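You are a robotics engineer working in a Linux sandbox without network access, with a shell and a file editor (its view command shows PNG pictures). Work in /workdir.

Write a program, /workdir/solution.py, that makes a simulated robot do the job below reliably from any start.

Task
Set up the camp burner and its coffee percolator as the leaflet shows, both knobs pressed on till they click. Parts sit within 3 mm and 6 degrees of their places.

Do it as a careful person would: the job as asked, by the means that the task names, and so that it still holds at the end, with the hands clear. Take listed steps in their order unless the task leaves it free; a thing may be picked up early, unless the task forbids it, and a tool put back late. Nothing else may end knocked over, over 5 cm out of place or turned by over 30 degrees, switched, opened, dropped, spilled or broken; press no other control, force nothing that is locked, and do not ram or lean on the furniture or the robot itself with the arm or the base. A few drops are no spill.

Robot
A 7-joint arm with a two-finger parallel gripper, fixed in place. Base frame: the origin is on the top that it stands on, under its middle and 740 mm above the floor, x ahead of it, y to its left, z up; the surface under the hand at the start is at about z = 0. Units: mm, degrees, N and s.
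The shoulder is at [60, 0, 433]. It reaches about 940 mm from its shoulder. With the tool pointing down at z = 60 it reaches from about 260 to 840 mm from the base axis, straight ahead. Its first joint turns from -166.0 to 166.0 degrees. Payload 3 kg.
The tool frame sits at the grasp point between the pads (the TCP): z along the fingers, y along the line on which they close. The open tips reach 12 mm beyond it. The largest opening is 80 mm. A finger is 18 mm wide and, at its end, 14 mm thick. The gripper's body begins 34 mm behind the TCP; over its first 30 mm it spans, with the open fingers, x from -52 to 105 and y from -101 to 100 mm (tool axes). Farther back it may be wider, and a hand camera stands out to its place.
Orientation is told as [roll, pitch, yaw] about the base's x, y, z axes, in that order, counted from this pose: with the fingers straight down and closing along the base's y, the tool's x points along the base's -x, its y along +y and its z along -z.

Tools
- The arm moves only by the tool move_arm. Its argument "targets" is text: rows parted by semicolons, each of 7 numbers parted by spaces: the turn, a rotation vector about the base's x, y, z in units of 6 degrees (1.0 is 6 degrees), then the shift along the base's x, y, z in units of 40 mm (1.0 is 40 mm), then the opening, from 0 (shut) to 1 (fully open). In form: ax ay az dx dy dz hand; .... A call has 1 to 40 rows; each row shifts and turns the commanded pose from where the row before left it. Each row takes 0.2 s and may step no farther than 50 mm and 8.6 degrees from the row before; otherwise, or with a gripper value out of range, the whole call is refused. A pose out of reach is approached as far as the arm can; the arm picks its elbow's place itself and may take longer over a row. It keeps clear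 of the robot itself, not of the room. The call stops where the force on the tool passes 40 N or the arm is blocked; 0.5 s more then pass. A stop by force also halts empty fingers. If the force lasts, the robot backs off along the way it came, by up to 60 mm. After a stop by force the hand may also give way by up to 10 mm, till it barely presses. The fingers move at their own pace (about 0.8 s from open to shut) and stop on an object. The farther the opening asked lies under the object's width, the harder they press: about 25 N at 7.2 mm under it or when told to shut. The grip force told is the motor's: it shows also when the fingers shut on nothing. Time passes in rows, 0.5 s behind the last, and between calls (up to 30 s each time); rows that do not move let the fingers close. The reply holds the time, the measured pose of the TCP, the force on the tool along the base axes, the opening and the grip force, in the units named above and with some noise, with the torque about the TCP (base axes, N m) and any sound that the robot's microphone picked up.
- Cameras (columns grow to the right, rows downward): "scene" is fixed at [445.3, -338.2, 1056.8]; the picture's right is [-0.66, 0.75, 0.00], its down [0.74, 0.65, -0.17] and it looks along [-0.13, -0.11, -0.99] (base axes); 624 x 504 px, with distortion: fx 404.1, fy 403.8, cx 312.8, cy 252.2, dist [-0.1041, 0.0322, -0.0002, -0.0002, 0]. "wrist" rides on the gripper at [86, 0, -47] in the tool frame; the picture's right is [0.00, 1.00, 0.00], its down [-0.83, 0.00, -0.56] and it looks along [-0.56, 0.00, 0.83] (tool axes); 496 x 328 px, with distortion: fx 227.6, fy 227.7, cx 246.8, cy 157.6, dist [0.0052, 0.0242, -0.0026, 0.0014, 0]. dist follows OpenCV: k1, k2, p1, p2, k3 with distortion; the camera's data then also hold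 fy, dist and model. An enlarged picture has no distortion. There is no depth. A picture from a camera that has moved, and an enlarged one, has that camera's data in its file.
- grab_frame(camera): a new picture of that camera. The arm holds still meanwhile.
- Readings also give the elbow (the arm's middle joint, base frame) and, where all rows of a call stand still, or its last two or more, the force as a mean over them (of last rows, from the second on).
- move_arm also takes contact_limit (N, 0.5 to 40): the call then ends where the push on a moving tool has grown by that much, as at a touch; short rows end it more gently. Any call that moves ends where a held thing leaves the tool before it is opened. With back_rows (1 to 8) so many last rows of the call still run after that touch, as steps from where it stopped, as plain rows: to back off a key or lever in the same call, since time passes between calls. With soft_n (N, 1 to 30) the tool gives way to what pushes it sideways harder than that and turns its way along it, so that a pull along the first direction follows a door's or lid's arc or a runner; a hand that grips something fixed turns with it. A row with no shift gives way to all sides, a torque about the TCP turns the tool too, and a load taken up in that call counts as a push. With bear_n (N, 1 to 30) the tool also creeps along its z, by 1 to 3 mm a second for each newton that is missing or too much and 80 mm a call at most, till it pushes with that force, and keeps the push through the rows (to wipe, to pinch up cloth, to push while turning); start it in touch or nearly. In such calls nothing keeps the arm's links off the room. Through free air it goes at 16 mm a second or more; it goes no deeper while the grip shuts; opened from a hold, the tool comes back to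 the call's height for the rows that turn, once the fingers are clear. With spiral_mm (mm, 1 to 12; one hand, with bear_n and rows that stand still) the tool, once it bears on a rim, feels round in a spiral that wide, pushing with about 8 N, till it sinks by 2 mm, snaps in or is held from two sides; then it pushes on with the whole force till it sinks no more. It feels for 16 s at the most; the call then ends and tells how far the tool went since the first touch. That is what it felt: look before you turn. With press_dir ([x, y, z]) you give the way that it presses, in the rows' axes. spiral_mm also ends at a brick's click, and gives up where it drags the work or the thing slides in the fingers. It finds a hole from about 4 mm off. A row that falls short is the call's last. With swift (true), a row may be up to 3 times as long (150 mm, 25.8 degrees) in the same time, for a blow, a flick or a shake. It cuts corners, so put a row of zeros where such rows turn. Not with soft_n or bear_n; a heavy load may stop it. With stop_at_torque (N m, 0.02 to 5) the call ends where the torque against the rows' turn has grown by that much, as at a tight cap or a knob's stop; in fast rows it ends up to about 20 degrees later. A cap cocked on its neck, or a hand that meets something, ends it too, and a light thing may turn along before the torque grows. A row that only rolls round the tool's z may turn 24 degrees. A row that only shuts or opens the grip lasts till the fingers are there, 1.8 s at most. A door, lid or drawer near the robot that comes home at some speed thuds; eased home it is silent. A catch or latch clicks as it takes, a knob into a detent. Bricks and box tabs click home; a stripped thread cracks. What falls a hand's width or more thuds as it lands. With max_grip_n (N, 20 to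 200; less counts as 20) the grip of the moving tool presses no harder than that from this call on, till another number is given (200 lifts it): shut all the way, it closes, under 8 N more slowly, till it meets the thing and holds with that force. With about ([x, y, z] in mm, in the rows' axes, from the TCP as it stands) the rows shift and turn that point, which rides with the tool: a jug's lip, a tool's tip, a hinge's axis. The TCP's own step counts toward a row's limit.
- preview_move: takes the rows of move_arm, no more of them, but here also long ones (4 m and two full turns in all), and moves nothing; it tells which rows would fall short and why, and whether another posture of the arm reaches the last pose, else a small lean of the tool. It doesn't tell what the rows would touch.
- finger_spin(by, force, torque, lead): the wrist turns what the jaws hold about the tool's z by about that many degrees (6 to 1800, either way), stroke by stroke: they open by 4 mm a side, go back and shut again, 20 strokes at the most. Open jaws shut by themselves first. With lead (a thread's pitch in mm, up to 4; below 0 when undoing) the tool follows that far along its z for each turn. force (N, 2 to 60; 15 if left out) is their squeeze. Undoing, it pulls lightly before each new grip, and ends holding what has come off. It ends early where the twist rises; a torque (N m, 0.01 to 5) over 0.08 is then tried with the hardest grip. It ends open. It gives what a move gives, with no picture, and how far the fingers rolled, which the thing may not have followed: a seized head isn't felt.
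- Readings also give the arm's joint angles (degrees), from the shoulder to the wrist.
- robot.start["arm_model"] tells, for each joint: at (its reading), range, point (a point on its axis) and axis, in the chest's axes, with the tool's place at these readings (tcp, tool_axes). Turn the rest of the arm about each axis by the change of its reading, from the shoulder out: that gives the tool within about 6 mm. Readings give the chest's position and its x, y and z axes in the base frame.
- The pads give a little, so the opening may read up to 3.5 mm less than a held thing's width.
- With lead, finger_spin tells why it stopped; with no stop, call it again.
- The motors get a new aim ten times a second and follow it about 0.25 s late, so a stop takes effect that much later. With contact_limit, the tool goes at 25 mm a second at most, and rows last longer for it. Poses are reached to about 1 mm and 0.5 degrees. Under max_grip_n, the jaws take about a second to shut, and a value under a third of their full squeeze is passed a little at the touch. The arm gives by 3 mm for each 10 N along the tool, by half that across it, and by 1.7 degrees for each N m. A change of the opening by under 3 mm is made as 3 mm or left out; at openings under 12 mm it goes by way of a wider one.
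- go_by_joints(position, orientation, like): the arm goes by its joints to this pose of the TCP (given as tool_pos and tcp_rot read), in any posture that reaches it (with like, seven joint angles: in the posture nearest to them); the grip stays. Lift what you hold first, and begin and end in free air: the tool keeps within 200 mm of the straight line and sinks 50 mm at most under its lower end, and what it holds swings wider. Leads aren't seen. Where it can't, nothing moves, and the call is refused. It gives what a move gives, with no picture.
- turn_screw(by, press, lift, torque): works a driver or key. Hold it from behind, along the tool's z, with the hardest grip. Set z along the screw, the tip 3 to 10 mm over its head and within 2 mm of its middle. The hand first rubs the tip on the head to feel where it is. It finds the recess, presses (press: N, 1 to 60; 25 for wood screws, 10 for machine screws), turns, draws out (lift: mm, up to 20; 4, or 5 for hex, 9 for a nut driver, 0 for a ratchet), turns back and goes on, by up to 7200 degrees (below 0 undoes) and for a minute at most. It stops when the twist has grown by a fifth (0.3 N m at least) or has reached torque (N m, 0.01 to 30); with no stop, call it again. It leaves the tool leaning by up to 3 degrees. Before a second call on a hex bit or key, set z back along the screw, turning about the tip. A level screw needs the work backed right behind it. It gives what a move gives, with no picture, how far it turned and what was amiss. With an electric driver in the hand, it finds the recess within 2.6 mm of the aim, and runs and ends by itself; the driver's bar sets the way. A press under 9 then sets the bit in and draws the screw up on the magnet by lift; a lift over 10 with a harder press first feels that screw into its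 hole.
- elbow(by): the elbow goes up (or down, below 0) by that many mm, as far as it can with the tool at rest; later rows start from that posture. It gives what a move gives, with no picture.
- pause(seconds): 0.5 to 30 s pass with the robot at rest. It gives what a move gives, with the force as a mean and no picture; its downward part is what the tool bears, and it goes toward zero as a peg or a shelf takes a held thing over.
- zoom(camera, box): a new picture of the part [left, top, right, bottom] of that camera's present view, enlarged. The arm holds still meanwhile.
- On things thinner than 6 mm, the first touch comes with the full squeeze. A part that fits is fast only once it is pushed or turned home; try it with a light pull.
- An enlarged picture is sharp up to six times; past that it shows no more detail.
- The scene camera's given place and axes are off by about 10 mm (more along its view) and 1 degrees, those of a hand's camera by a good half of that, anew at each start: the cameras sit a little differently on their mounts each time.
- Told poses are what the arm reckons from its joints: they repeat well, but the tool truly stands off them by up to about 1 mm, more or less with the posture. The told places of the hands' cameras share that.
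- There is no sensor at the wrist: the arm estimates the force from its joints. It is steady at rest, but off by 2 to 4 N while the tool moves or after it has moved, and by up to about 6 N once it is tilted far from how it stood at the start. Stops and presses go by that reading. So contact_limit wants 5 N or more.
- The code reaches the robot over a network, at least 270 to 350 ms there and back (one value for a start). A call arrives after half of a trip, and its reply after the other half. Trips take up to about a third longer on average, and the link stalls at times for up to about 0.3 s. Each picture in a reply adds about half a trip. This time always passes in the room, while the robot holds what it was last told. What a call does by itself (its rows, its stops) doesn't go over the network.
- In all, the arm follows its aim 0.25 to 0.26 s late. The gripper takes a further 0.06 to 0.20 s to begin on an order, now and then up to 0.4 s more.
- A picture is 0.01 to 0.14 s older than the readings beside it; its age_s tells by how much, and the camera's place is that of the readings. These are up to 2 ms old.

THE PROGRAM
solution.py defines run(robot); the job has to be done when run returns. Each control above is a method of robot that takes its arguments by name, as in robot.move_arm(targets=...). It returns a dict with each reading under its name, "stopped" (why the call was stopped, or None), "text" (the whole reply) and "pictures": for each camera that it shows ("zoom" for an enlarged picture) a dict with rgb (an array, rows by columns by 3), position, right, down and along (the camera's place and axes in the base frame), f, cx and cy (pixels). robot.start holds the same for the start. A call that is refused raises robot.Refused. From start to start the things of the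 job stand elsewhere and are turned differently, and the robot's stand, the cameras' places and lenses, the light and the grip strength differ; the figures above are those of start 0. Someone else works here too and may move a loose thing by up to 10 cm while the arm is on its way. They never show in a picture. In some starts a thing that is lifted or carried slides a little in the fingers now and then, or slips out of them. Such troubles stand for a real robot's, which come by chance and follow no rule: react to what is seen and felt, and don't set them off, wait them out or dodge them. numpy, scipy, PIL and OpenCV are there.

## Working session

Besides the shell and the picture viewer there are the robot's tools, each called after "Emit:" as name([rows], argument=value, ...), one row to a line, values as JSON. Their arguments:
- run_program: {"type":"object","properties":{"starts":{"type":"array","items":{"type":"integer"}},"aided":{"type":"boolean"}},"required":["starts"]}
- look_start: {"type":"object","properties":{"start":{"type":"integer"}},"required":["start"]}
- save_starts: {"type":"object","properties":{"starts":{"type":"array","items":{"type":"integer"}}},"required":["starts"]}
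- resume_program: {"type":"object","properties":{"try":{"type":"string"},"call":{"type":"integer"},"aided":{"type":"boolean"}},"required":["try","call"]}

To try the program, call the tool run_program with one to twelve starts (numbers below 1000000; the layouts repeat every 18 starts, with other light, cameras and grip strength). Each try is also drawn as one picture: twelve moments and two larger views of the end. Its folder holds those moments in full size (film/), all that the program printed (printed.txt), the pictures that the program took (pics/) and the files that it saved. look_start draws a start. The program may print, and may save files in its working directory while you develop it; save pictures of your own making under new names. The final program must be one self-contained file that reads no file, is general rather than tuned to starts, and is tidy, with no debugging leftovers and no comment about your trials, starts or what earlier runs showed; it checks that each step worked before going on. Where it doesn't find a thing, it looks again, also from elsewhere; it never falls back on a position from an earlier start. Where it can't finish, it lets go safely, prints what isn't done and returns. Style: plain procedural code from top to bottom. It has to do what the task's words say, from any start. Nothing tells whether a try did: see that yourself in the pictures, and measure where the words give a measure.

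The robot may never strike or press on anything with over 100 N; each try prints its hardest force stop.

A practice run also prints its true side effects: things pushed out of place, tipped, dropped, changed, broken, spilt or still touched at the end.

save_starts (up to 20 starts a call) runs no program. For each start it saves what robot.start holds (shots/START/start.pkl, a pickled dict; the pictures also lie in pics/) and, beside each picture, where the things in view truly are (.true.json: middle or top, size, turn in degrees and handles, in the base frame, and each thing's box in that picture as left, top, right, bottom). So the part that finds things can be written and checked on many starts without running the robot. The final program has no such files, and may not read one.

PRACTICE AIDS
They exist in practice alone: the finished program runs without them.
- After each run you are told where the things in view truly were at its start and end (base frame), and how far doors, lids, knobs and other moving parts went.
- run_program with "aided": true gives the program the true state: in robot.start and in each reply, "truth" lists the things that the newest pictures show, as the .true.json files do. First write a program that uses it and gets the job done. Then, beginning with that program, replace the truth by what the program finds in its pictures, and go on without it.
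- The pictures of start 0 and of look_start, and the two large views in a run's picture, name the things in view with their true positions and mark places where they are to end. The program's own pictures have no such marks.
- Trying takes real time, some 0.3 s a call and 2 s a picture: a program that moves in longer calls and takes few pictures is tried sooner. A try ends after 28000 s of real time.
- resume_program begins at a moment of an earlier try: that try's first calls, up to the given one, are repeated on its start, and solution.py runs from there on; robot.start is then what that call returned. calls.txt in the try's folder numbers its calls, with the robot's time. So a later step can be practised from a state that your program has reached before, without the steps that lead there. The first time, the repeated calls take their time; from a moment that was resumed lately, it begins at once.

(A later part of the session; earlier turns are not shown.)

```bash
cd /workdir && cat src/a_geometry.py src/c_arm.py; cat build.py dev/hooks.py
```

```text
"""Sets up the camp burner and its percolator.

Every thing is found by matching the edges of its shape in the hand camera's pictures.
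Poses are 4 x 4 matrices in mm; a part's frame has its origin in the middle of its foot.
"""
from itertools import chain
from types import SimpleNamespace

import cv2
import numpy as np
from scipy.optimize import least_squares
from scipy.spatial import Delaunay, cKDTree
from scipy.spatial.transform import Rotation

S = SimpleNamespace()


# ---------------------------------------------------------------- geometry

def turn(x=0.0, y=0.0, z=0.0):
    pose = np.eye(4)
    pose[:3, :3] = Rotation.from_rotvec(np.radians([x, y, z])).as_matrix()
    return pose


def shift(x=0.0, y=0.0, z=0.0):
    pose = np.eye(4)
    pose[:3, 3] = x, y, z
    return pose


def shifted(poses, steps):
    """A stack of poses, each shifted by the step or by its own one."""
    result = poses.copy()
    result[:, :3, 3] += steps
    return result


def apply(pose, points):
    return np.asarray(points) @ pose[:3, :3].T + pose[:3, 3]


def unit(vectors):
    return vectors / np.maximum(np.linalg.norm(vectors, axis=-1, keepdims=True), 1e-9)


def moved(pose, step):
    """The pose shifted by step[:3] and turned about its own origin by step[3:] (degrees)."""
    result = turn(*step[3:]) @ pose
    result[:3, 3] = pose[:3, 3] + step[:3]
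    return result


def difference(start, end):
    """The step for which moved(start, step) is end; also for stacks of poses."""
    spin = Rotation.from_matrix(end[..., :3, :3] @ np.swapaxes(start[..., :3, :3], -1, -2))
    return np.concatenate([end[..., :3, 3] - start[..., :3, 3], np.degrees(spin.as_rotvec())], -1)


def distance(start, end):
    return np.linalg.norm(end[..., :3, 3] - start[..., :3, 3], axis=-1)


def tilt(pose):
    return np.degrees(np.arccos(np.clip(pose[..., 2, 2], -1, 1)))


def heading(pose):
    return np.degrees(np.arctan2(pose[1, 0] - pose[0, 1], pose[0, 0] + pose[1, 1]))


def upright(pose):
    return shift(*pose[:3, 3]) @ turn(z=heading(pose))


def lattice(xs, ys, zs):
    return np.stack(np.meshgrid(xs, ys, zs, indexing='ij'), -1).reshape(-1, 3).astype(float)


def spaced(start, end, spacing):
    """Evenly spread points along a segment, without its ends."""
    count = int(np.linalg.norm(end - start) / spacing + 0.63)
    return start + (np.arange(count)[:, None] + 0.5) / max(count, 1) * (end - start)


def circle(radius, height, spacing):
    angles = np.linspace(0, 2 * np.pi, max(8, int(2 * np.pi * radius / spacing)), endpoint=False)
    return np.stack([radius * np.cos(angles), radius * np.sin(angles), np.full(len(angles), height)], 1)


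def loop(corners):
    return list(zip(corners, np.roll(corners, -1, 0)))


DOWN = turn(y=180)


# ---------------------------------------------------------------- the arm's reach and room

# Boxes round the hand in the tool's axes: x from, x to, half width, z from, z to.
HAND = [(-21, 21, 101, -110, -34), (-52, -20, 15, -84, -45), (20, 113, 14, -110, -60), (80, 105, 14, -60, -48),
        (-35, 35, 88, -152, -110), (-46, 46, 46, -260, -110)]
# Boxes round a finger: half its breadth, its thickness from the pad outward, z from, z to.
FINGER = [(9, 14.5, -5.5, 12), (10, 18.5, -10, -5.5), (10, 20.5, -14, -10), (10.5, 22.5, -18, -14),
          (10.5, 24.5, -34, -18)]
BOARD = 8.0
ROOMY = 30.0


def read_arm(start):
    model, chest = start['arm_model'], np.array(start['chest position'])
    S.rest, S.limits = np.radians(model['at']), np.radians(model['range'])
    S.pivots, S.axes = np.array(model['point']) + chest, unit(np.array(model['axis']))
    S.rest_tool = shift(*(model['tcp'] + chest))
    S.rest_tool[:3, :3] = Rotation.from_matrix(np.array(model['tool_axes']).T).as_matrix()
    S.base = S.pivots[0] * [1, 1, 0]
    S.things = {'stand': shift(*S.base), 'robot': shift(*S.base)}


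def forward(joints):
    """Tool poses, joint places and joint axes for rows of joint angles."""
    reached = np.tile(np.eye(4), (len(joints), 1, 1))
    link = reached.copy()
    places, axes = [], []
    for angles, pivot, axis in zip((joints - S.rest).T, S.pivots, S.axes):
        places.append(reached[:, :3, :3] @ pivot + reached[:, :3, 3])
        axes.append(reached[:, :3, :3] @ axis)
        link[:, :3, :3] = Rotation.from_rotvec(np.outer(angles, axis)).as_matrix()
        link[:, :3, 3] = pivot - link[:, :3, :3] @ pivot
        reached = reached @ link
    return reached @ S.rest_tool, np.stack(places, 1), np.stack(axes, 1)


def solve(tools, joints=None):
    """Joint angles for tool poses, elbow up or near the given ones, and by how many mm they miss."""
    low, high = S.limits[:, 0] + 0.05, S.limits[:, 1] - 0.05
    low[3] = 0.66
    if joints is None:
        joints = np.tile([0, 0.5, 0, 2.1, 0, 0.55, 0], (len(tools), 1))
        joints[:, 0] = np.arctan2(tools[:, 1, 3] - S.base[1], tools[:, 0, 3] - S.base[0])
        middle = S.limits[6].mean()
        spin = joints[:, 0] - np.arctan2(-tools[:, 0, 1], tools[:, 1, 1])
        joints[:, 6] = (spin - middle + np.pi) % (2 * np.pi) - np.pi + middle
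    joints = np.clip(np.broadcast_to(joints, (len(tools), 7)), low, high)
    ease = np.array([1, 1, 0.5, 1, 0.6, 1, 1])
    for _ in range(30):
        reached, places, axes = forward(joints)
        error = difference(reached, tools) * np.repeat([1 / 300, np.pi / 180], 3)
        effect = np.concatenate([np.cross(axes, reached[:, None, :3, 3] - places) / 300, axes], 2) * ease[:, None]
        effort = np.linalg.solve(effect.transpose(0, 2, 1) @ effect + 1e-3 * np.eye(6), error[:, :, None])
        step = (effect @ effort)[:, :, 0] * ease
        joints = np.clip(joints + step / np.maximum(1, np.abs(step).max(1, keepdims=True) / 0.3), low, high)
    return joints, 300 * np.linalg.norm(error, axis=1)


def strain(joints):
    """A cost for postures near the joints' limits or with a swung elbow."""
    spare = np.degrees(np.minimum(joints - S.limits[:, 0], S.limits[:, 1] - joints))
    spare[:, 3] = np.minimum(spare[:, 3], np.degrees(joints[:, 3]) - 36)
    return (np.clip(1 - spare / [15, 15, 15, 12, 15, 12, 25], 0, 1) ** 2).sum(1) * 3 + joints[:, 2] ** 2


def obstacles(without=()):
    """Points on everything that is known to stand in the room."""
    return np.vstack([skin_of(name, pose) for name, pose in S.things.items() if name not in without])


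def hand_room(tools, width, points):
    """The gap between the hand at each pose and the points."""
    boxes = [(x0, x1, -half, half, z0, z1) for x0, x1, half, z0, z1 in HAND]
    boxes += [(-half, half, width / 2, width / 2 + thick, z0, z1) for half, thick, z0, z1 in FINGER]
    room = np.full(len(tools), ROOMY)
    points = points.astype(np.float32)
    for index, tool in enumerate(tools.astype(np.float32)):
        x, y, z = tool[:3, :3].T @ (points - tool[:3, 3]).T
        near = (x > -52 - ROOMY) & (x < 113 + ROOMY) & (np.abs(y) < 101 + ROOMY) & (z < 12 + ROOMY) & (z > -290)
        if near.any():
            own = np.stack([x[near], np.abs(y[near]), z[near]])
            limits = np.array(boxes, np.float32).reshape(-1, 3, 2, 1)
            outside = np.maximum(np.maximum(limits[:, :, 0] - own, own - limits[:, :, 1]), 0)
            room[index] = min(ROOMY, np.sqrt((outside ** 2).sum(1).min()))
    return room


def floor_room(tools, wood=None):
    """The gap between the hand's body and the boards, which lie anywhere unless points of their wood are given."""
    corners = np.vstack([lattice((x0, x1), (-half, half), (z0, z1)) for x0, x1, half, z0, z1 in HAND])
    corners = corners @ tools[:, :3, :3].transpose(0, 2, 1) + tools[:, None, :3, 3]
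    over_wood = wood is None or cKDTree(wood[:, :2]).query(corners[..., :2])[0] < 25
    return (corners[..., 2] - BOARD * over_wood).min(1)


def tip_height(tools, width):
    tips = lattice((-9, 9), np.array([-1, 1]) * (width / 2 + 14.5), [12])
    return (tools[:, 2, :3] @ tips.T).min(1) + tools[:, 2, 3]


def arm_room(joints):
    """The gap between the forearm and the boards or the things that stand high."""
    points = obstacles(['robot', S.held])
    points = points[points[:, 2] > 95]
    _, places, axes = forward(joints)
    elbow, wrist, across = places[:, 3], places[:, 5], axes[:, 5]
    back = axes[:, 4] * np.sign((axes[:, 4] * (elbow - wrist)).sum(1, keepdims=True))
    balls = [wrist + length * back for length in range(0, 381, 38)] + [elbow]
    balls += [wrist + length * back + side * across for length in (0, 45, 90, 135) for side in (-72, -36, 36, 72)]
    balls = np.stack(balls, 1)
    return np.minimum(cKDTree(points).query(balls)[0], balls[..., 2] - BOARD).min(1) - 60


def load_room(tools, points):
    """The gap between the held part and the points or the boards."""
    skin = SKINS[kind(S.held)]
    tree, size = cKDTree(skin), np.linalg.norm(skin, axis=1).max() + ROOMY
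    room = []
    for pose in tools @ S.grip:
        near = apply(np.linalg.inv(pose), points[np.linalg.norm(points - pose[:3, 3], axis=1) < size])
        gap = max(tree.query(near, distance_upper_bound=ROOMY)[0].min(initial=ROOMY) - 3, 0)
        room.append(min(gap, apply(pose, skin)[:, 2].min() - BOARD))
    return np.array(room)


def free_room(tools, joints):
    """The least gap round the arm, the hand and what it holds, in free air."""
    points = obstacles([S.held])
    gaps = [hand_room(tools, S.width, points), floor_room(tools), arm_room(joints), tools[:, 2, 3] - 15 - BOARD]
    return np.min(gaps + ([load_room(tools, points)] if S.held else []), 0)


# ---------------------------------------------------------------- moving

def take_readings(reply):
    S.tool = shift(*reply['tool_pos'])
    S.tool[:3, :3] = Rotation.from_euler('xyz', reply['tcp_rot'], degrees=True).as_matrix() @ DOWN[:3, :3]
    S.joints, S.width = np.radians(reply['joint angles']), reply['gripper_width']
    S.force = np.array(reply['ft_force'])  #dev
    S.clicked = S.clicked or 'snap' in reply['text'] or 'click' in reply['text']
    if reply['stopped'] or np.abs(difference(S.tool, S.aim)).max() > 10:
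        S.aim = S.tool
    return not reply['stopped']


def as_rows(poses):
    steps = difference(np.array([S.aim, *poses[:-1]]), np.array(poses))
    return ';'.join(' '.join(f'{value:.5f}' for value in (*step[3:] / 6, *step[:3] / 40, S.opening / 80))
                    for step in steps)


def follow(poses, **options):
    """Runs one row to each pose; False if the arm was stopped or fell short."""
    for first in range(0, len(poses), 40):
        part = poses[first:first + 40]
        rows = as_rows(part)
        S.aim = part[-1]
        if not take_readings(S.robot.move_arm(targets=rows, **options)) or S.aim is S.tool:
            return False
    return True


def line(start, end, pace):
    step = difference(start, end)
    count = int(max(np.linalg.norm(step[:3]), np.linalg.norm(step[3:]) * 4) / pace) + 1
    return [moved(start, step * (index + 1) / count) for index in range(count)]


def glide(goal, pace=8.0):
    """A short straight move, and a moment for the arm to come to rest."""
    return follow(line(S.aim, goal, pace) + [goal] * 2)


def feel(goal, limit=6.0, pace=3.0):
    """A slow straight move that ends at a touch; False if it touched."""
    return follow(line(S.aim, goal, pace), contact_limit=limit)


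def rise(height):
    return glide(shift(z=height) @ S.aim, 6)


def set_opening(width):
    S.opening = float(np.clip(width, 0, 80))
    return follow([S.aim])


def way_out(tool, joints):
    """The tool pose, at the given one or a little to a side, from which the way up is the most roomy."""
    scores, aside = [], np.vstack([np.zeros(3), circle(25, 0, 18), circle(50, 0, 30)])
    for step in aside:
        way = np.array([shift(*step * share + [0, 0, height]) @ tool
                        for share, height in ((0, 0), (0.3, 0), (0.6, 0), (1, 0), (1, 30), (1, 60), (1, 100), (1, 140))])
        reached, miss = solve(way, joints)
        room = np.minimum(free_room(way, reached), 20)
        scores.append(room.mean() + 3 * room[1:].min() - np.linalg.norm(step) / 20 - miss[3])
    return shift(*aside[np.argmax(scores)]) @ tool


def routes(goal):
    """Joint paths to a tool pose: the direct one, then over ever higher points, at last with steps to the side."""
    ends = np.array([S.tool, goal])
    start, ((end,), (miss,)) = S.joints, solve(goal[None])
    if miss > 0.5:
        return
    yield [start, end]
    for aside in (False, True):
        feet = np.array([way_out(S.tool, start), way_out(goal, end)]) if aside else ends
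        outward = feet[:, :3, 3] * [1, 1, 0] - S.base
        for level in np.arange(ends[:, 2, 3].min() + 25, ends[:, 2, 3].max() + 300, 30):
            for pull in (0, 0.35, 0.8):
                tops = feet.copy()
                tops[:, 2, 3] = np.maximum(tops[:, 2, 3], level)
                tops[:, :3, 3] += pull * (unit(outward) * 470 - outward)
                up, down = (solve(np.array([foot, *line(foot, top, 50)]), joints)[0]
                            for foot, top, joints in zip(feet, tops, (start, end)))
                yield [start, *up, *down[::-1], end]


def plan_route(goal):
    """The lowest route that keeps its distance from everything, as poses one row apart; else None."""
    best, best_lack = None, 12.0
    for corners in routes(goal):
        joints = np.vstack([np.linspace(a, b, int(np.abs(b - a).max() / 0.02) + 2)
                            for a, b in zip(corners, corners[1:])])
        tools = forward(joints)[0]
        steps = difference(tools[:-1], tools[1:])
        gone = np.cumsum([0, *np.maximum(np.linalg.norm(steps[:, :3], axis=1), 3 * np.linalg.norm(steps[:, 3:], axis=1))])
        marks = np.linspace(0, gone[-1], int(gone[-1] / 10) + 2)
        joints = np.stack([np.interp(marks, gone, column) for column in joints.T], 1)
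        tools = forward(joints)[0]
        room = free_room(tools, joints)
        wanted = np.minimum(10 if S.tight else 20, np.minimum(room[0] + 0.15 * marks, room[-1] + 0.15 * marks[::-1]))
        lack = np.max(np.where(wanted - room > np.maximum(0.5 * wanted, 2.5), 99, wanted - room))
        if lack < best_lack - 1:
            best, best_lack = (tools, room), lack
        if lack < 1:
            break
    if best is None:
        return None
    tools, room = best
    offsets = np.linspace(difference(tools[0], S.aim), difference(tools[-1], goal), len(tools))
    tools = [moved(tool, offset) for tool, offset in zip(tools, offsets)]
    poses, index = [], 0
    while index < len(tools) - 1:
        in_the_open = 1 < index < len(tools) - 4 and room[index:index + 4].min() > 18
        index += 2 if in_the_open else 1
        poses.append(tools[index])
    return poses + [goal] * 2


def travel(goal):
    """Takes the hand through free air to a tool pose; False if it didn't get there."""
    for _ in range(2):
        poses = plan_route(goal)
        note('travel', goal[:3, 3].round(), poses and len(poses))  #dev
        if poses is None or not follow(poses):
            return False
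        miss = difference(S.tool, goal)
        if np.abs(miss).max() < 2:
            return True
        S.aim = S.tool
    return False
#!/usr/bin/env python3
"""build.py final | build.py [dev files...]"""
import sys,glob,re
src=''.join(open(f).read() for f in sorted(glob.glob('/workdir/src/*.py')))
if sys.argv[1:]==['final']:
    src=''.join(l for l in src.splitlines(True) if not l.rstrip().endswith('#dev'))
else:
    src+='\n'+''.join(open('/workdir/dev/'+f).read()+'\n' for f in ['hooks.py']+sys.argv[1:])
open('/workdir/solution.py','w').write(src); compile(src,'solution.py','exec'); print(len(src.splitlines()),'lines')

import pickle,time as _time,base64,zlib
np.set_printoptions(suppress=True,linewidth=200)
S.held=None; S.built=[]; S.count=0; S.calls=0; S.truth={}; S.now=0; S.records=[]; S.states={}; S.logfile=None; S.t0=_time.time()
NAMES={'camp burner':'burner','pot support':'support','coffee pot':'pot','coffee basket':'basket','pot lid':'lid','percolator leaflet':'leaflet'}
def note(*a):
    if S.logfile: print('%6.1f %4.0f c%d p%d'%(S.now,_time.time()-S.t0,S.calls,S.count),*a,file=S.logfile,flush=True)
def true_pose(t):
    n=NAMES.get(t['name'],t['name']); h=t['size'][2]
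    T=shift(*t['centre'])@turn(z=t['yaw'])@shift(z=-h/2)
    return T@{'burner':shift(y=18),'pot':shift(x=-10.6),'support':shift(x=7.5),'leaflet':shift(y=-96)}.get(n,np.eye(4))
def learn(truth):
    S.fresh=truth or []
    for t in truth or []:
        n=NAMES.get(t['name'],t['name'])
        if n=='support':
            old=[k for k in S.truth if kind(k)==n and np.linalg.norm(np.subtract(S.truth[k]['centre'],t['centre']))<15]
            n=old[0] if old else 'support %d'%(1+sum(kind(k)==n for k in S.truth))
        if t.get('size'):
            if n in S.truth and kind(n)!=kind(S.held or '') and kind(n) not in map(kind,S.built[-1:]) and np.linalg.norm(np.subtract(S.truth[n]['centre'],t['centre']))>5: note('  TRUTH MOVED',n,S.truth[n]['centre'],'->',t['centre'],'tilt',t['tilt'])
            S.truth[n]=t
def error(name,pose):
    if name=='full rack': name='support'
    T=[t for t in getattr(S,'fresh',[]) if NAMES.get(t['name'],t['name'])==kind(name)] or [t for k,t in S.truth.items() if kind(k)==kind(name)]
    if not T: return 'at %s tilt %.0f'%(pose[:3,3].round(),tilt(pose))
    c=apply(pose,({'pot':10.6,'support':-7.5,'burner':0}.get(kind(name),0),-18 if name=='burner' else 0,T[0]['size'][2]/2)); t=min(T,key=lambda t:np.linalg.norm(c-t['centre']))
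    return 'err %s tilt %.0f/%d%s%s'%((c-t['centre']).round(1),tilt(pose),t['tilt'],' yaw %.0f'%((heading(pose)-t['yaw']+180)%360-180) if kind(name) in KEYED else '',' WRONG' if np.linalg.norm(c-t['centre'])>8 else '')
SKIP=('robot','records','states','logfile','t0')
def state(): return pickle.dumps({k:v for k,v in vars(S).items() if k not in SKIP})
class Spy:
    def __init__(s,robot):
        s.r=robot; s.start=robot.start; s.Refused=robot.Refused; learn(robot.start.get('truth')); S.logfile=open('log.txt','w')
    def __getattr__(s,name):
        def call(**k):
            S.states[S.calls]=state()
            r=getattr(s.r,name)(**k); S.now=r.get('time',S.now); S.calls+=1
            if r.get('pictures'):
                S.count+=1; learn(r.get('truth'))
                S.records.append(dict(number=S.count,camera=k.get('camera'),truth=r.get('truth'),width=S.width,held=S.held,grip=S.grip,things=dict(S.things),built=list(S.built),mount=S.mount,mount_error=S.mount_error,tool=S.tool))
            if 'tool_pos' in r:
                text=r['text'].split(']]')[-1].replace('\n',' ').strip()
                text=text.replace('the force on the tool changed by as much as was asked; the commanded pose now lies on the','touch').replace('stopped in row','row')
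                text=__import__('re').sub(r'stops so far: \d+, the hardest at \d+ N ?','',text).strip()
                if text and not r.get('pictures'): note('  <',name,r['tool_pos'],r['ft_force'],r['gripper_width'],text[:text.find('touch')+5] if 'touch' in text else text[:300])
            return r
        return call
def save(): pickle.dump(dict(records=S.records,states=S.states,truth=S.truth,things=S.things,mount_error=S.mount_error),open('log.pkl','wb'))
def finish():
    S.robot.grab_frame(camera='scene'); note('END')
def restore(robot,blob):
    vars(S).update(pickle.loads(zlib.decompress(base64.b64decode(blob)))); S.robot=Spy(robot); S.robot.start=dict(robot.start,pictures={'wrist':dict(rgb=np.zeros((328,496,3)),f=227.6,cx=246.8,cy=157.6)})
    for k,v in dict(sought=[],fallen={},refuted=[],tight=False).items(): vars(S).setdefault(k,v)
    if 'tool_pos' in robot.start: take_readings(robot.start)
def guarded(f):
    def g(robot):
        try: f(robot)
        except BaseException:
            import traceback; note(traceback.format_exc()); raise
        finally: save()
    return g
run=guarded(run)
```

```bash
cd /workdir && cat tmp/ed.py; cat src/d_vision.py
```

```text
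def sub(f,a,b):
    f='/workdir/src/'+{'a':'a_geometry','b':'b_models','c':'c_arm','d':'d_vision','e':'e_find','f':'f_job'}[f]+'.py'
    s=open(f).read(); assert s.count(a)>=1,(f,a); assert s.count(a)==1,('many',f,a); open(f,'w').write(s.replace(a,b))


# ---------------------------------------------------------------- pictures

def told_camera(picture):
    pose = shift(*picture['position'])
    axes = np.stack([picture['right'], picture['down'], picture['along']], 1)
    pose[:3, :3] = Rotation.from_matrix(axes).as_matrix()
    return pose


def make_view(picture):
    """A picture without distortion and in nearly linear light, with its camera's data."""
    rgb, centre = np.asarray(picture['rgb']), np.array([picture['cx'], picture['cy']])
    lens = np.array([[picture['f'], 0, centre[0]], [0, picture.get('fy', picture['f']), centre[1]], [0, 0, 1]])
    if np.any(picture.get('dist')):
        plain = np.array([[picture['f'], 0, centre[0]], [0, picture['f'], centre[1]], [0, 0, 1]])
        maps = cv2.initUndistortRectifyMap(lens, np.array(picture['dist']), None, plain, rgb.shape[1::-1], cv2.CV_32F)
        rgb = cv2.remap(rgb, *maps, cv2.INTER_CUBIC, borderMode=cv2.BORDER_REPLICATE)
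    light = cv2.GaussianBlur((rgb.astype(np.float32) / 255) ** 1.8, (0, 0), 0.9)
    tones = cv2.cvtColor(cv2.GaussianBlur(rgb.astype(np.float32) / 255, (0, 0), 0.6), cv2.COLOR_RGB2HSV)
    tones[..., 0] = (tones[..., 0] + 60) % 360 - 60
    view = SimpleNamespace(light=light, tones=tones, told=told_camera(picture), f=picture['f'], centre=centre,
                           size=np.array(rgb.shape[1::-1]), width=S.width, maps={})
    view.tool = view.told @ np.linalg.inv(S.mount)
    view.load = (S.held, view.tool @ S.grip) if S.held else None
    view.number, view.rgb = S.count, rgb  #dev
    return view


def camera(view):
    return view.told @ S.mount_error


def project(view, points):
    """Pixels and depths of points."""
    own = apply(np.linalg.inv(camera(view)), points)
    depth = np.maximum(own[..., 2:], 1)
    return own[..., :2] / depth * view.f + view.centre, depth[..., 0]


def inside(view, pixels):
    return ((pixels > 3) & (pixels < view.size - 4)).all(-1)


def sample(view, image, points):
    """The values of an image of the view at points in the room; zero outside it."""
    pixels = project(view, points)[0]
    column, row = (np.clip(pixels[..., i] + 0.5, 0, view.size[i] - 1).astype(np.int32) for i in (0, 1))
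    return image[row, column] * inside(view, pixels)


def snapshot():
    return make_view(S.robot.grab_frame(camera='wrist')['pictures']['wrist'])


def close_up(points, margin):
    """An enlarged picture of the hand camera that holds the points and so many mm round them."""
    lens = S.robot.start['pictures']['wrist']
    size = np.array(lens['rgb'].shape[1::-1])
    own = apply(np.linalg.inv(S.tool @ S.mount @ S.mount_error), points)
    depth = np.maximum(own[:, 2:], 20)
    pixels = np.clip(own[:, :2] / depth * lens['f'] + [lens['cx'], lens['cy']], 0, size)
    span = np.ptp(pixels, axis=0) + 2 * margin * lens['f'] / np.median(depth)
    span = np.round(size * np.clip((span / size).max(), 1 / 6, 1))
    corner = np.round(np.clip((pixels.min(0) + pixels.max(0) - span) / 2, 0, size - span))
    box = [int(value) for value in (*corner, *(corner + span))]
    return make_view(S.robot.zoom(camera='wrist', box=box)['pictures']['zoom'])


FINGER_SHAPE = [slab([(-1, 12), (15, 12), (16, -5), (26, -22), (26, -34), (9, -34), (9, -20), (-1, -7)],
                     9.5, turn(z=90), drawn=False)]


def fingers(view):
    return [view.tool @ turn(z=side) @ shift(y=view.width / 2) for side in (0, 180)]


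def in_sight(view, name, pose, points):
    """Which points of a thing neither it, nor other things, nor the fingers hide."""
    eye = camera(view)[:3, 3]
    screens = [(solids_of(name, pose), pose)]
    screens += [(SHAPES[kind(other)], at) for other, at in S.things.items() if other not in (name, S.held)
                and other != 'rack' and (other in LARGE or distance(at, pose) < 200)]
    screens += [(FINGER_SHAPE, at) for at in fingers(view)]
    if view.load and view.load[0] != name:
        screens.append((SHAPES[kind(view.load[0])], view.load[1]))
    seen = inside(view, project(view, points)[0])
    for solids, at in screens:
        if seen.any():
            seen[seen] = ~hidden(solids, at, points[seen], eye)
    return seen


def visible_edges(view, name, pose, pixels_apart):
    """Points and directions, in a thing's own frame, of its edges that a view should show."""
    eye = apply(np.linalg.inv(pose), camera(view)[:3, 3])
    points, directions = outline(solids_of(name, pose), eye, max(0.7, pixels_apart * np.linalg.norm(eye) / view.f))
    seen = in_sight(view, name, pose, apply(pose, points))
    return points[seen], directions[seen]


def edge_pixels(view, pose, points, directions):
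    """Pixels, normals in the picture and depths of a thing's edge points."""
    pixels, depth = project(view, apply(pose, points))
    along = unit(project(view, apply(pose, points + 0.05 * directions))[0] - pixels)
    return pixels, along[:, ::-1] * [-1, 1], depth


# ---------------------------------------------------------------- matching edges

def balance(normals):
    """Weights for edge points, with which a few edges across a thing count beside many along it."""
    doubled = (normals[:, 0] + 1j * normals[:, 1]) ** 2
    weights = 1 / (1.15 + (doubled * doubled.mean().conjugate()).real)
    return weights / weights.mean()


def nearest_edges(view, pixels, normals, reach):
    """How many pixels along its normal each point lies from an edge, and how clear that edge is (0 to 1)."""
    steps = np.arange(-int(reach) - 3, int(reach) + 4, dtype=np.float32)
    profile = 0
    for aside in (-1.5, 0, 1.5):
        at = (pixels + aside * normals[:, ::-1] * [-1, 1])[:, None] + normals[:, None] * steps[:, None]
        profile += cv2.remap(view.light, at.astype(np.float32), None, cv2.INTER_LINEAR, borderMode=cv2.BORDER_REPLICATE)
    slope = np.linalg.norm(profile[:, 2:] - profile[:, :-2], axis=2)
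    before, middle, after = slope[:, :-2], slope[:, 1:-1], slope[:, 2:]
    contrast = middle / np.sqrt(np.linalg.norm(profile[:, 2:-2], axis=2) + 0.1)
    clear = np.clip((contrast - 0.02) / 0.08, 0, 1.5) * ((middle >= before) & (middle > after))
    best = np.arange(len(pixels)), (clear * np.exp(-0.5 * (steps[2:-2] / (0.6 * reach)) ** 2)).argmax(1)
    bend = np.minimum(before[best] - 2 * middle[best] + after[best], -1e-6)
    offsets = steps[2:-2][best[1]] + np.clip(0.5 * (before[best] - after[best]) / bend, -0.5, 0.5)
    return offsets, np.minimum(clear[best], 1)


def edge_maps(view, scale):
    """For twelve directions, how near each pixel of the reduced picture is to an edge across it."""
    if scale not in view.maps:
        image = cv2.resize(view.light, None, fx=1 / scale, fy=1 / scale, interpolation=cv2.INTER_AREA)
        dx, dy = (cv2.Sobel(image, cv2.CV_32F, *order) for order in ((1, 0), (0, 1)))
        norm = 1.8 * (3 * np.linalg.norm(image, axis=2) + 0.1)
        xx, xy, yy = ((a * b).sum(2) / norm for a, b in ((dx, dx), (dx, dy), (dy, dy)))
        maps = []
        for angle in np.arange(12) * np.pi / 12:
            c, s = float(np.cos(angle)), float(np.sin(angle))
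            across = np.sqrt(np.abs(c * c * xx + 2 * c * s * xy + s * s * yy))
            along = np.sqrt(np.abs(s * s * xx - 2 * c * s * xy + c * c * yy))
            strength = np.maximum(across - 2 * along - 0.01, 0)
            maps.append(np.pad(cv2.GaussianBlur(strength / (strength + 0.05), (0, 0), 0.7), 1))
        view.maps[scale] = np.array(maps)
    return view.maps[scale]


def sweep(view, name, pose, offsets, pitch):
    """How well a thing's edges match with it shifted by each offset; these lie so many mm apart."""
    depth = project(view, pose[:3, 3])[1]
    scale = max(1, int(0.8 * pitch * view.f / depth + 0.5))
    points, directions = visible_edges(view, name, pose, max(3, 2 * scale))
    if len(points) < 8:
        return np.zeros(len(offsets))
    maps = edge_maps(view, scale)
    normals = edge_pixels(view, pose, points, directions)[1]
    layers = np.round(np.arctan2(normals[:, 1], normals[:, 0]) * 12 / np.pi).astype(int) % 12
    pixels = (project(view, apply(pose, points) + offsets[:, None])[0] + 0.5) / scale + 1
    column, row = (np.clip(pixels[..., i], 0, maps.shape[2 - i] - 1).astype(np.int32) for i in (0, 1))
    return maps[layers, row, column] @ balance(normals) / (len(points) + 4)


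def fit(views, name, pose, spread, reach, axes=np.eye(3)):
    """Draws a thing's edges onto those of views, from a reach of so many mm down to a pixel or two.

    spread tells how far the pose may be off: mm along, then degrees about the given axes.
    Returns the pose, the share of its edges that were found, and the information on the pose.
    """
    frame = np.kron(np.eye(2), axes)
    prior, start = frame @ np.diag(1 / np.square(spread, dtype=float)) @ frame.T, pose
    for index, coarseness in enumerate([*np.linspace(1, 0, 8), 0, 0]):
        if index % 4 == 0:
            edges = [(view, *visible_edges(view, name, pose, 4)) for view in views]
            edges = [entry for entry in edges if len(entry[1]) >= 12]
            if not edges:
                return start, 0.0, np.zeros((6, 6))
        information, pull, shares = 0, prior @ difference(pose, start), []
        for view, points, directions in edges:
            pixel_reach = 2 * max(0.5 * reach * view.f / project(view, start[:3, 3])[1], 1) ** coarseness
            pixels, normals, depth = edge_pixels(view, pose, points, directions)
            offsets, clear = nearest_edges(view, pixels, normals, pixel_reach)
            slant = (normals * (pixels - view.centre)).sum(1, keepdims=True) / view.f
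            push = np.hstack([normals, -slant]) @ camera(view)[:3, :3].T * (view.f / depth)[:, None]
            effect = np.hstack([push, np.radians(np.cross(points @ pose[:3, :3].T, push))])
            weights = clear / (1 + (2.5 * offsets / pixel_reach) ** 2) ** 2 / pixel_reach ** 2
            information = information + effect.T @ (effect * weights[:, None])
            pull = pull + effect.T @ (weights * offsets)
            shares.extend(balance(normals) * clear * np.exp(-0.5 * offsets ** 2))
        pose = moved(pose, np.linalg.solve(information + prior, pull))
    return pose, float(np.mean(shares)), information


def match(views, name, starts, reach, spread, axes=np.eye(3), pitch=1.0, depth=0):
    """The best fit from several starts, each tried up to reach mm along the first two axes and depth along the third."""
    steps = np.arange(-reach, reach + 0.1, pitch)
    offsets = lattice(steps, steps, np.arange(-depth, depth + 0.1, pitch)) @ axes.T
    scores = np.array([sum(sweep(view, name, start, offsets, pitch) for view in views) for start in starts])
    fits = [fit(views, name, shift(*offsets[scores[index].argmax()]) @ starts[index], spread, 1.5 * pitch, axes)
            for index in np.argsort(-scores.max(1))[:4]]
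    return max(fits, key=lambda result: result[1])


# ---------------------------------------------------------------- telling the things apart

# The least and the most hue (degrees), saturation and brightness of each thing.
SILVER, BLUE, DARK = ((-60, 0, 0.27), (300, 0.24, 1)), ((205, 0.2, 0), (248, 1, 1)), ((-60, 0, 0), (300, 0.45, 0.38))
PAINTS = {'burner': ((85, 0.09, 0.12), (175, 0.5, 0.7)), 'pot': BLUE, 'lid': BLUE, 'knobbed lid': BLUE,
          'gas knob': ((-20, 0.42, 0.2), (16, 1, 1)), 'lid knob': ((20, 0.5, 0.25), (37, 1, 1)),
          'burner head': ((35, 0.53, 0.2), (60, 1, 1)), 'burner cap': ((-60, 0, 0), (300, 0.25, 0.4)),
          'basket': SILVER, 'spreader plate': SILVER, 'pump stem': SILVER, 'stem foot': SILVER,
          'support': DARK, 'full rack': DARK, 'board': ((26, 0.18, 0.22), (52, 0.52, 1))}
# The height of the rim by which each thing is best known.
MAIN_RIM = {'gas knob': 14, 'burner head': 26, 'burner cap': 13, 'support': 44, 'pot': 120, 'pump stem': 3,
            'basket': 38, 'spreader plate': 3, 'lid': 8, 'lid knob': 13, 'knobbed lid': 8}
# The tilts at which a fallen part may rest, each with the tilt under which it falls to the rest before it.
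RESTS = {'gas knob': {90: 45, 180: 103}, 'burner head': {45: 10, 90: 78, 180: 102}, 'burner cap': {90: 72, 180: 92},
         'support': {90: 5}, 'pot': {92: 25, 180: 135}, 'pump stem': {101: 20}, 'basket': {90: 50, 180: 112},
         'spreader plate': {160: 76, 180: 170}, 'lid': {160: 75, 180: 170}, 'lid knob': {95: 38, 180: 92},
         'knobbed lid': {140: 60}}
KEYED = ('burner', 'support', 'pot', 'full rack')


def painted(view, name):
    """A mask of the pixels that have a thing's colour."""
    return cv2.inRange(view.tones, *PAINTS[kind(name)]) > 0


def covered(view, without=()):
    """A mask of the pixels that the fingers and the known things take up."""
    mask = np.zeros(view.size[::-1], np.uint8)
    skins = [skin_of(name, pose) for name, pose in S.things.items() if name not in (*LARGE, 'rack', S.held, *without)]
    for skin in skins + [apply(pose, surface(FINGER_SHAPE, 20)) for pose in fingers(view)]:
        cv2.fillConvexPoly(mask, cv2.convexHull(project(view, skin)[0].astype(np.int32)), 1)
    return mask > 0


def share_in_sight(view, name, pose):
    """How much of a thing's edges neither the picture's border nor anything else hides."""
    eye, solids = camera(view)[:3, 3], solids_of(name, pose)
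    points = apply(pose, outline(solids, apply(np.linalg.inv(pose), eye), 3)[0])
    return in_sight(view, name, pose, points[~hidden(solids, pose, points, eye)]).mean()


def likeness(view, name, pose, quality):
    """The quality of a fit, lowered if the thing's colour isn't there or little of it is in sight.

    The rack's wooden ring is told from the lid knob by its dark hole.
    """
    skin = SKINS[kind(name)]
    skin = skin[in_sight(view, name, pose, apply(pose, skin))]
    middle, rim = (sample(view, view.tones[..., 2], apply(pose, circle(radius, 15, 2))).mean() for radius in (5, 14))
    if not len(skin) or name == 'lid knob' and not astray(pose) and middle < 0.65 * rim:
        return 0.0
    colour = sample(view, painted(view, name), apply(pose, skin * (1 if name == 'full rack' else [0.9, 0.9, 1]))).mean()
    return quality * min(1, colour / 0.55) * min(1, share_in_sight(view, name, pose) / 0.65)


def turned_to_handle(view, pose):
    """The pot's pose turned to where its dark handle shows, if it shows."""
    yaws = np.arange(0, 360, 3)
    bar = np.vstack([spaced(a, b, 5) for a, b in loop(np.array([(54, 0, 104), (72, 0, 102), (78, 0, 52), (56, 0, 40)]))[:3]])
    points = np.array([apply(pose @ turn(z=yaw), bar) for yaw in yaws])
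    seen = ~hidden(SHAPES['pot'][:1], pose, points.reshape(-1, 3), camera(view)[:3, 3]).reshape(len(yaws), -1)
    shade = np.log(sample(view, view.tones[..., 2], points) + 0.03)
    darker = np.minimum(np.roll(shade, 3, 0), np.roll(shade, -3, 0)) - shade
    scores = (np.tanh(3 * darker) * sample(view, painted(view, 'support'), points) * seen).sum(1)
    return pose @ turn(z=yaws[scores.argmax()]) if scores.max() > 5 else pose


def stances(view, name, pose, feet, most_lean=0):
    """Poses with the foot at given heights, level or leaning, that keep a part's main rim on its line of sight."""
    eye, height = camera(view)[:3, 3], MAIN_RIM[kind(name)]
    sight = apply(pose, (0, 0, height)) - eye
    step = min(7, 330 / SKINS[kind(name)][:, 2].max())
    leans = [turn(*axis) for lean in np.arange(step, most_lean, step) for axis in circle(lean, 0, 1.2 * step)]
    return [shift(*(eye + sight * (foot + lean[2, 2] * height - eye[2]) / sight[2])) @ lean
            @ turn(z=heading(pose)) @ shift(z=-height) for lean in leans or [np.eye(4)] for foot in feet]


def match_rack(view, support, pitch):
    """The best fit of the full rack to a view in which one of its supports seems to stand so, either way round."""
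    starts = [shift(*support[:2, 3], BOARD) @ turn(z=heading(support) + yaw) @ flip @ np.linalg.inv(holder)
              for yaw in (0, -3, 3, -6, 6) for holder in HOLDERS.values()
              for flip in (np.eye(4), turn(z=180), shift(x=-15) @ turn(z=180))]
    return match([view], 'full rack', starts, 6, [9, 9, 0.7, 0.3, 0.3, 4], pitch=pitch)


def wood_share(view, name, pose):
    """How much of the ground round a part is a board's wood."""
    around = circle(RADII[kind(name)] + 6, pose[2, 3] if tilt(pose) < 26 else 4, 3) + middle_of(name, pose) * [1, 1, 0]
    around = around[in_sight(view, name, pose, around)]
    return sample(view, painted(view, 'board'), around).mean() if len(around) > 8 else 0.5


def measure_loose(view, name, pose):
    """The pose of a part near the given one, on the table, a board or a board's edge, and how like the part it looks."""
    spin = 5 if kind(name) in KEYED else 0.01
    if name == 'full rack':
        best = match_rack(view, pose, 1.5)
    elif astray(pose):
        best = match([view], name, [pose], 2, [1, 1, 0.2, 0.4, 0.4, 1], camera(view)[:3, :3])
    elif kind(name) == 'support':
        near = distance(camera(view), pose) < 220
        best, farther = (match([view], name, [pose], reach, [2, 2, 0.5, 0.5, 0.5, 1]) for reach in (5 if near else 1, 9))
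        if farther[1] > best[1] + 0.2:
            best = farther
    else:
        wood = wood_share(view, name, pose)
        starts = stances(view, name, pose, [BOARD] if wood > 0.8 else [0, BOARD])
        best = match([view], name, starts, 5, [9, 9, 0.7, 0.5, 0.5, spin])
        starts = stances(view, name, best[0], [5.5], 12 if name == 'pot' else 25) + [pose]
        leaning = match([view], name, starts, 4, [9, 9, 1.5, 5, 5, spin])
        if leaning[1] > best[1] + (0.15 if wood > 0.8 else 0.04):
            best = leaning
    if name == 'pot' and not astray(pose):
        best = match([view], name, [turned_to_handle(view, best[0]) @ turn(z=yaw) for yaw in (0, -2, 2)], 1, [2, 2, 1, 1, 1, 3])
    return best[0], likeness(view, name, *best[:2])


def attitudes(name, tilts):
    """Poses that tip a part about its middle by the given angles to every side."""
    keyed, step = kind(name) in KEYED, np.clip(300 / SIZES[kind(name)], 8, 18)
    return np.array([turn(z=yaw) @ turn(y=angle) @ turn(z=spin) @ shift(*-CENTRES[kind(name)]) for angle in tilts
                     for yaw in np.linspace(0, 360, int((1 if keyed else np.sin(np.radians(angle))) * 360 / step) + 1, False)
                     for spin in ((0, 90, 270) if kind(name) == 'support' and angle > 45 else (90,))])


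def on_the_ground(name, poses):
    """The poses shifted so that the part's lowest point is at height zero."""
    lowest = (poses[:, 2, :3] @ SKINS[kind(name)].T).min(1) + poses[:, 2, 3]
    return shifted(poses, np.outer(lowest, [0, 0, -1]))


def measure_any_way(views, name, middle):
    """The pose of a part that lies any way up near a place, and how like the part it looks in views from all round.

    The pose that explains the most edges wins; one that would hang in the air counts less.
    """
    step, results = np.clip(300 / SIZES[kind(name)], 9, 18), []
    for tilts in np.array_split(np.linspace(0, 180, int(180 / step) + 1), 6):
        pose = match(views, name, shift(*middle) @ attitudes(name, tilts), 16, [9] * 6, pitch=4, depth=12)[0]
        if kind(name) in KEYED:
            pose = match(views, name, [pose @ turn(z=yaw) for yaw in range(0, 360, 8)], 2, [4] * 6, pitch=2)[0]
        about = middle_of(name, pose)
        starts = [shift(*about) @ turn(*axis) @ shift(*-about) @ pose for axis in [np.zeros(3), *circle(3.5, 0, 3)]]
        pose, quality, _ = match(views, name, starts, 3, [4] * 6, pitch=1.5, depth=4.5)
        lowest, wood = skin_of(name, pose)[:, 2].min(), np.mean([wood_share(view, name, pose) for view in views])
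        score = np.mean([likeness(view, name, pose, quality) for view in views]) * (lowest > -3)
        resting = BOARD * (wood > 0.85) - 2.5 < lowest < BOARD * (wood > 0.1) + 2.5
        edges = sum(len(visible_edges(view, name, pose, 4)[0]) for view in views)
        results.append(((score - 0.3) * edges * (1 if resting else 0.6), pose, score))
    note('  any way', *('%.0f:%.2f/%.0f' % (tilt(pose), score, evidence) for evidence, pose, score in results))  #dev
    return max(results, key=lambda entry: entry[0])[1:]


def likely_poses(view, name):
    """Where a view may show a thing that isn't known yet, as likeness and pose, the likeliest first."""
    any_way, racked = name in S.fallen, name == 'full rack'
    cue = 'support' if racked else 'stem foot' if name == 'pump stem' and not any_way else kind(name)
    mask, wood = painted(view, cue) & ~covered(view, S.built if name == 'burner' else ()), painted(view, 'board')
    skin = SKINS[cue][::len(SKINS[cue]) // 30] * [0.8, 0.8, 1]
    ways = [turn(z=yaw) for yaw in range(0, 360, 15 if racked else 360)]
    if any_way:
        ways = on_the_ground(name, attitudes(name, [0, *RESTS[cue]]))
    steps, tiles, found = np.arange(-30, 30, 2.5), np.arange(-600, 601, 60), []

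    def promise(entry):
        off = np.linalg.norm(entry[1][:2, 3] - S.fallen[name][:2]) if any_way else 0
        return entry[0] / (1 + (off / 300) ** 2)

    for tile in lattice(tiles, tiles, [0 if name == 'burner' else 6]):
        place, offsets = shift(*tile + S.middle), lattice(steps, steps, [0])
        if np.linalg.norm(tile) > (620 if any_way else 520) or not inside(view, project(view, place[:3, 3])[0]):
            continue
        if racked:
            offsets = offsets[sample(view, wood, apply(place, circle(28, 0, 8)) + offsets[:, None]).mean(1) > 0.45]
        for pose in place @ ways:
            shares = sample(view, mask, apply(pose, skin) + offsets[:, None]).mean(1)
            fitting = np.flatnonzero(shares > 0.35)
            if len(fitting):
                scores = sweep(view, cue, pose, offsets[fitting], 2.5) * np.minimum(shares[fitting], 0.7)
                found.append((scores.max(), shift(*offsets[fitting[scores.argmax()]]) @ pose))
    results, tried = [], []
    for _, pose in sorted(found, key=promise, reverse=True):
        if len(tried) < 5 + 3 * any_way and all(np.linalg.norm(middle_of(cue, pose) - other) > 20 for other in tried):
            starts = [pose @ turn(z=yaw) for yaw in range(0, 360, 8 if cue in KEYED else 360)]
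            lean = 5 if any_way else 0.5
            pose, quality, _ = match([view], cue, starts, 7.5, [9, 9, 6, lean, lean, 5], pitch=1.5)
            tried.append(middle_of(cue, pose))
            if racked:
                pose, quality, _ = match_rack(view, pose, 2.0)
            results.append((likeness(view, name if racked else cue, pose, quality), pose if any_way else upright(pose)))
    return sorted(results, key=promise, reverse=True)


def leaflet_pose(views):
    """How well views show the leaflet, a white sheet that leans back from the burner, and its pose."""
    whites = [(np.log(view.tones[..., 2] * (1 - view.tones[..., 1]) + 0.02) + 4) * ~covered(view) for view in views]
    inner, outer = (apply(SHEET, np.vstack([spaced(a, b, np.linalg.norm(b - a) / 14)
                                            for a, b in rectangle(210 + rim, 150 + rim, 0)['segments']]))
                    for rim in (-6, 7))
    offsets, found = lattice(range(-240, 241, 6), range(120, 380, 6), [0]), []
    for yaw in np.arange(0, 360, 2.5):
        frame, scores = shift(*S.middle) @ turn(z=yaw), 0
        for view, white in zip(views, whites):
            within, without = (sample(view, white, apply(frame, rim + offsets[:, None])) for rim in (inner, outer))
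            scores += ((np.tanh(4 * (within - without)) - 0.5) * (within * without > 0)).mean(1)
        found.append((scores.max(), frame @ shift(*offsets[scores.argmax()])))
    score, pose = max(found, key=lambda entry: entry[0])
    return score, upright(fit(views[-1:], 'leaflet', pose, [9, 9, 0.5, 0.1, 0.1, 3], 10)[0])
```

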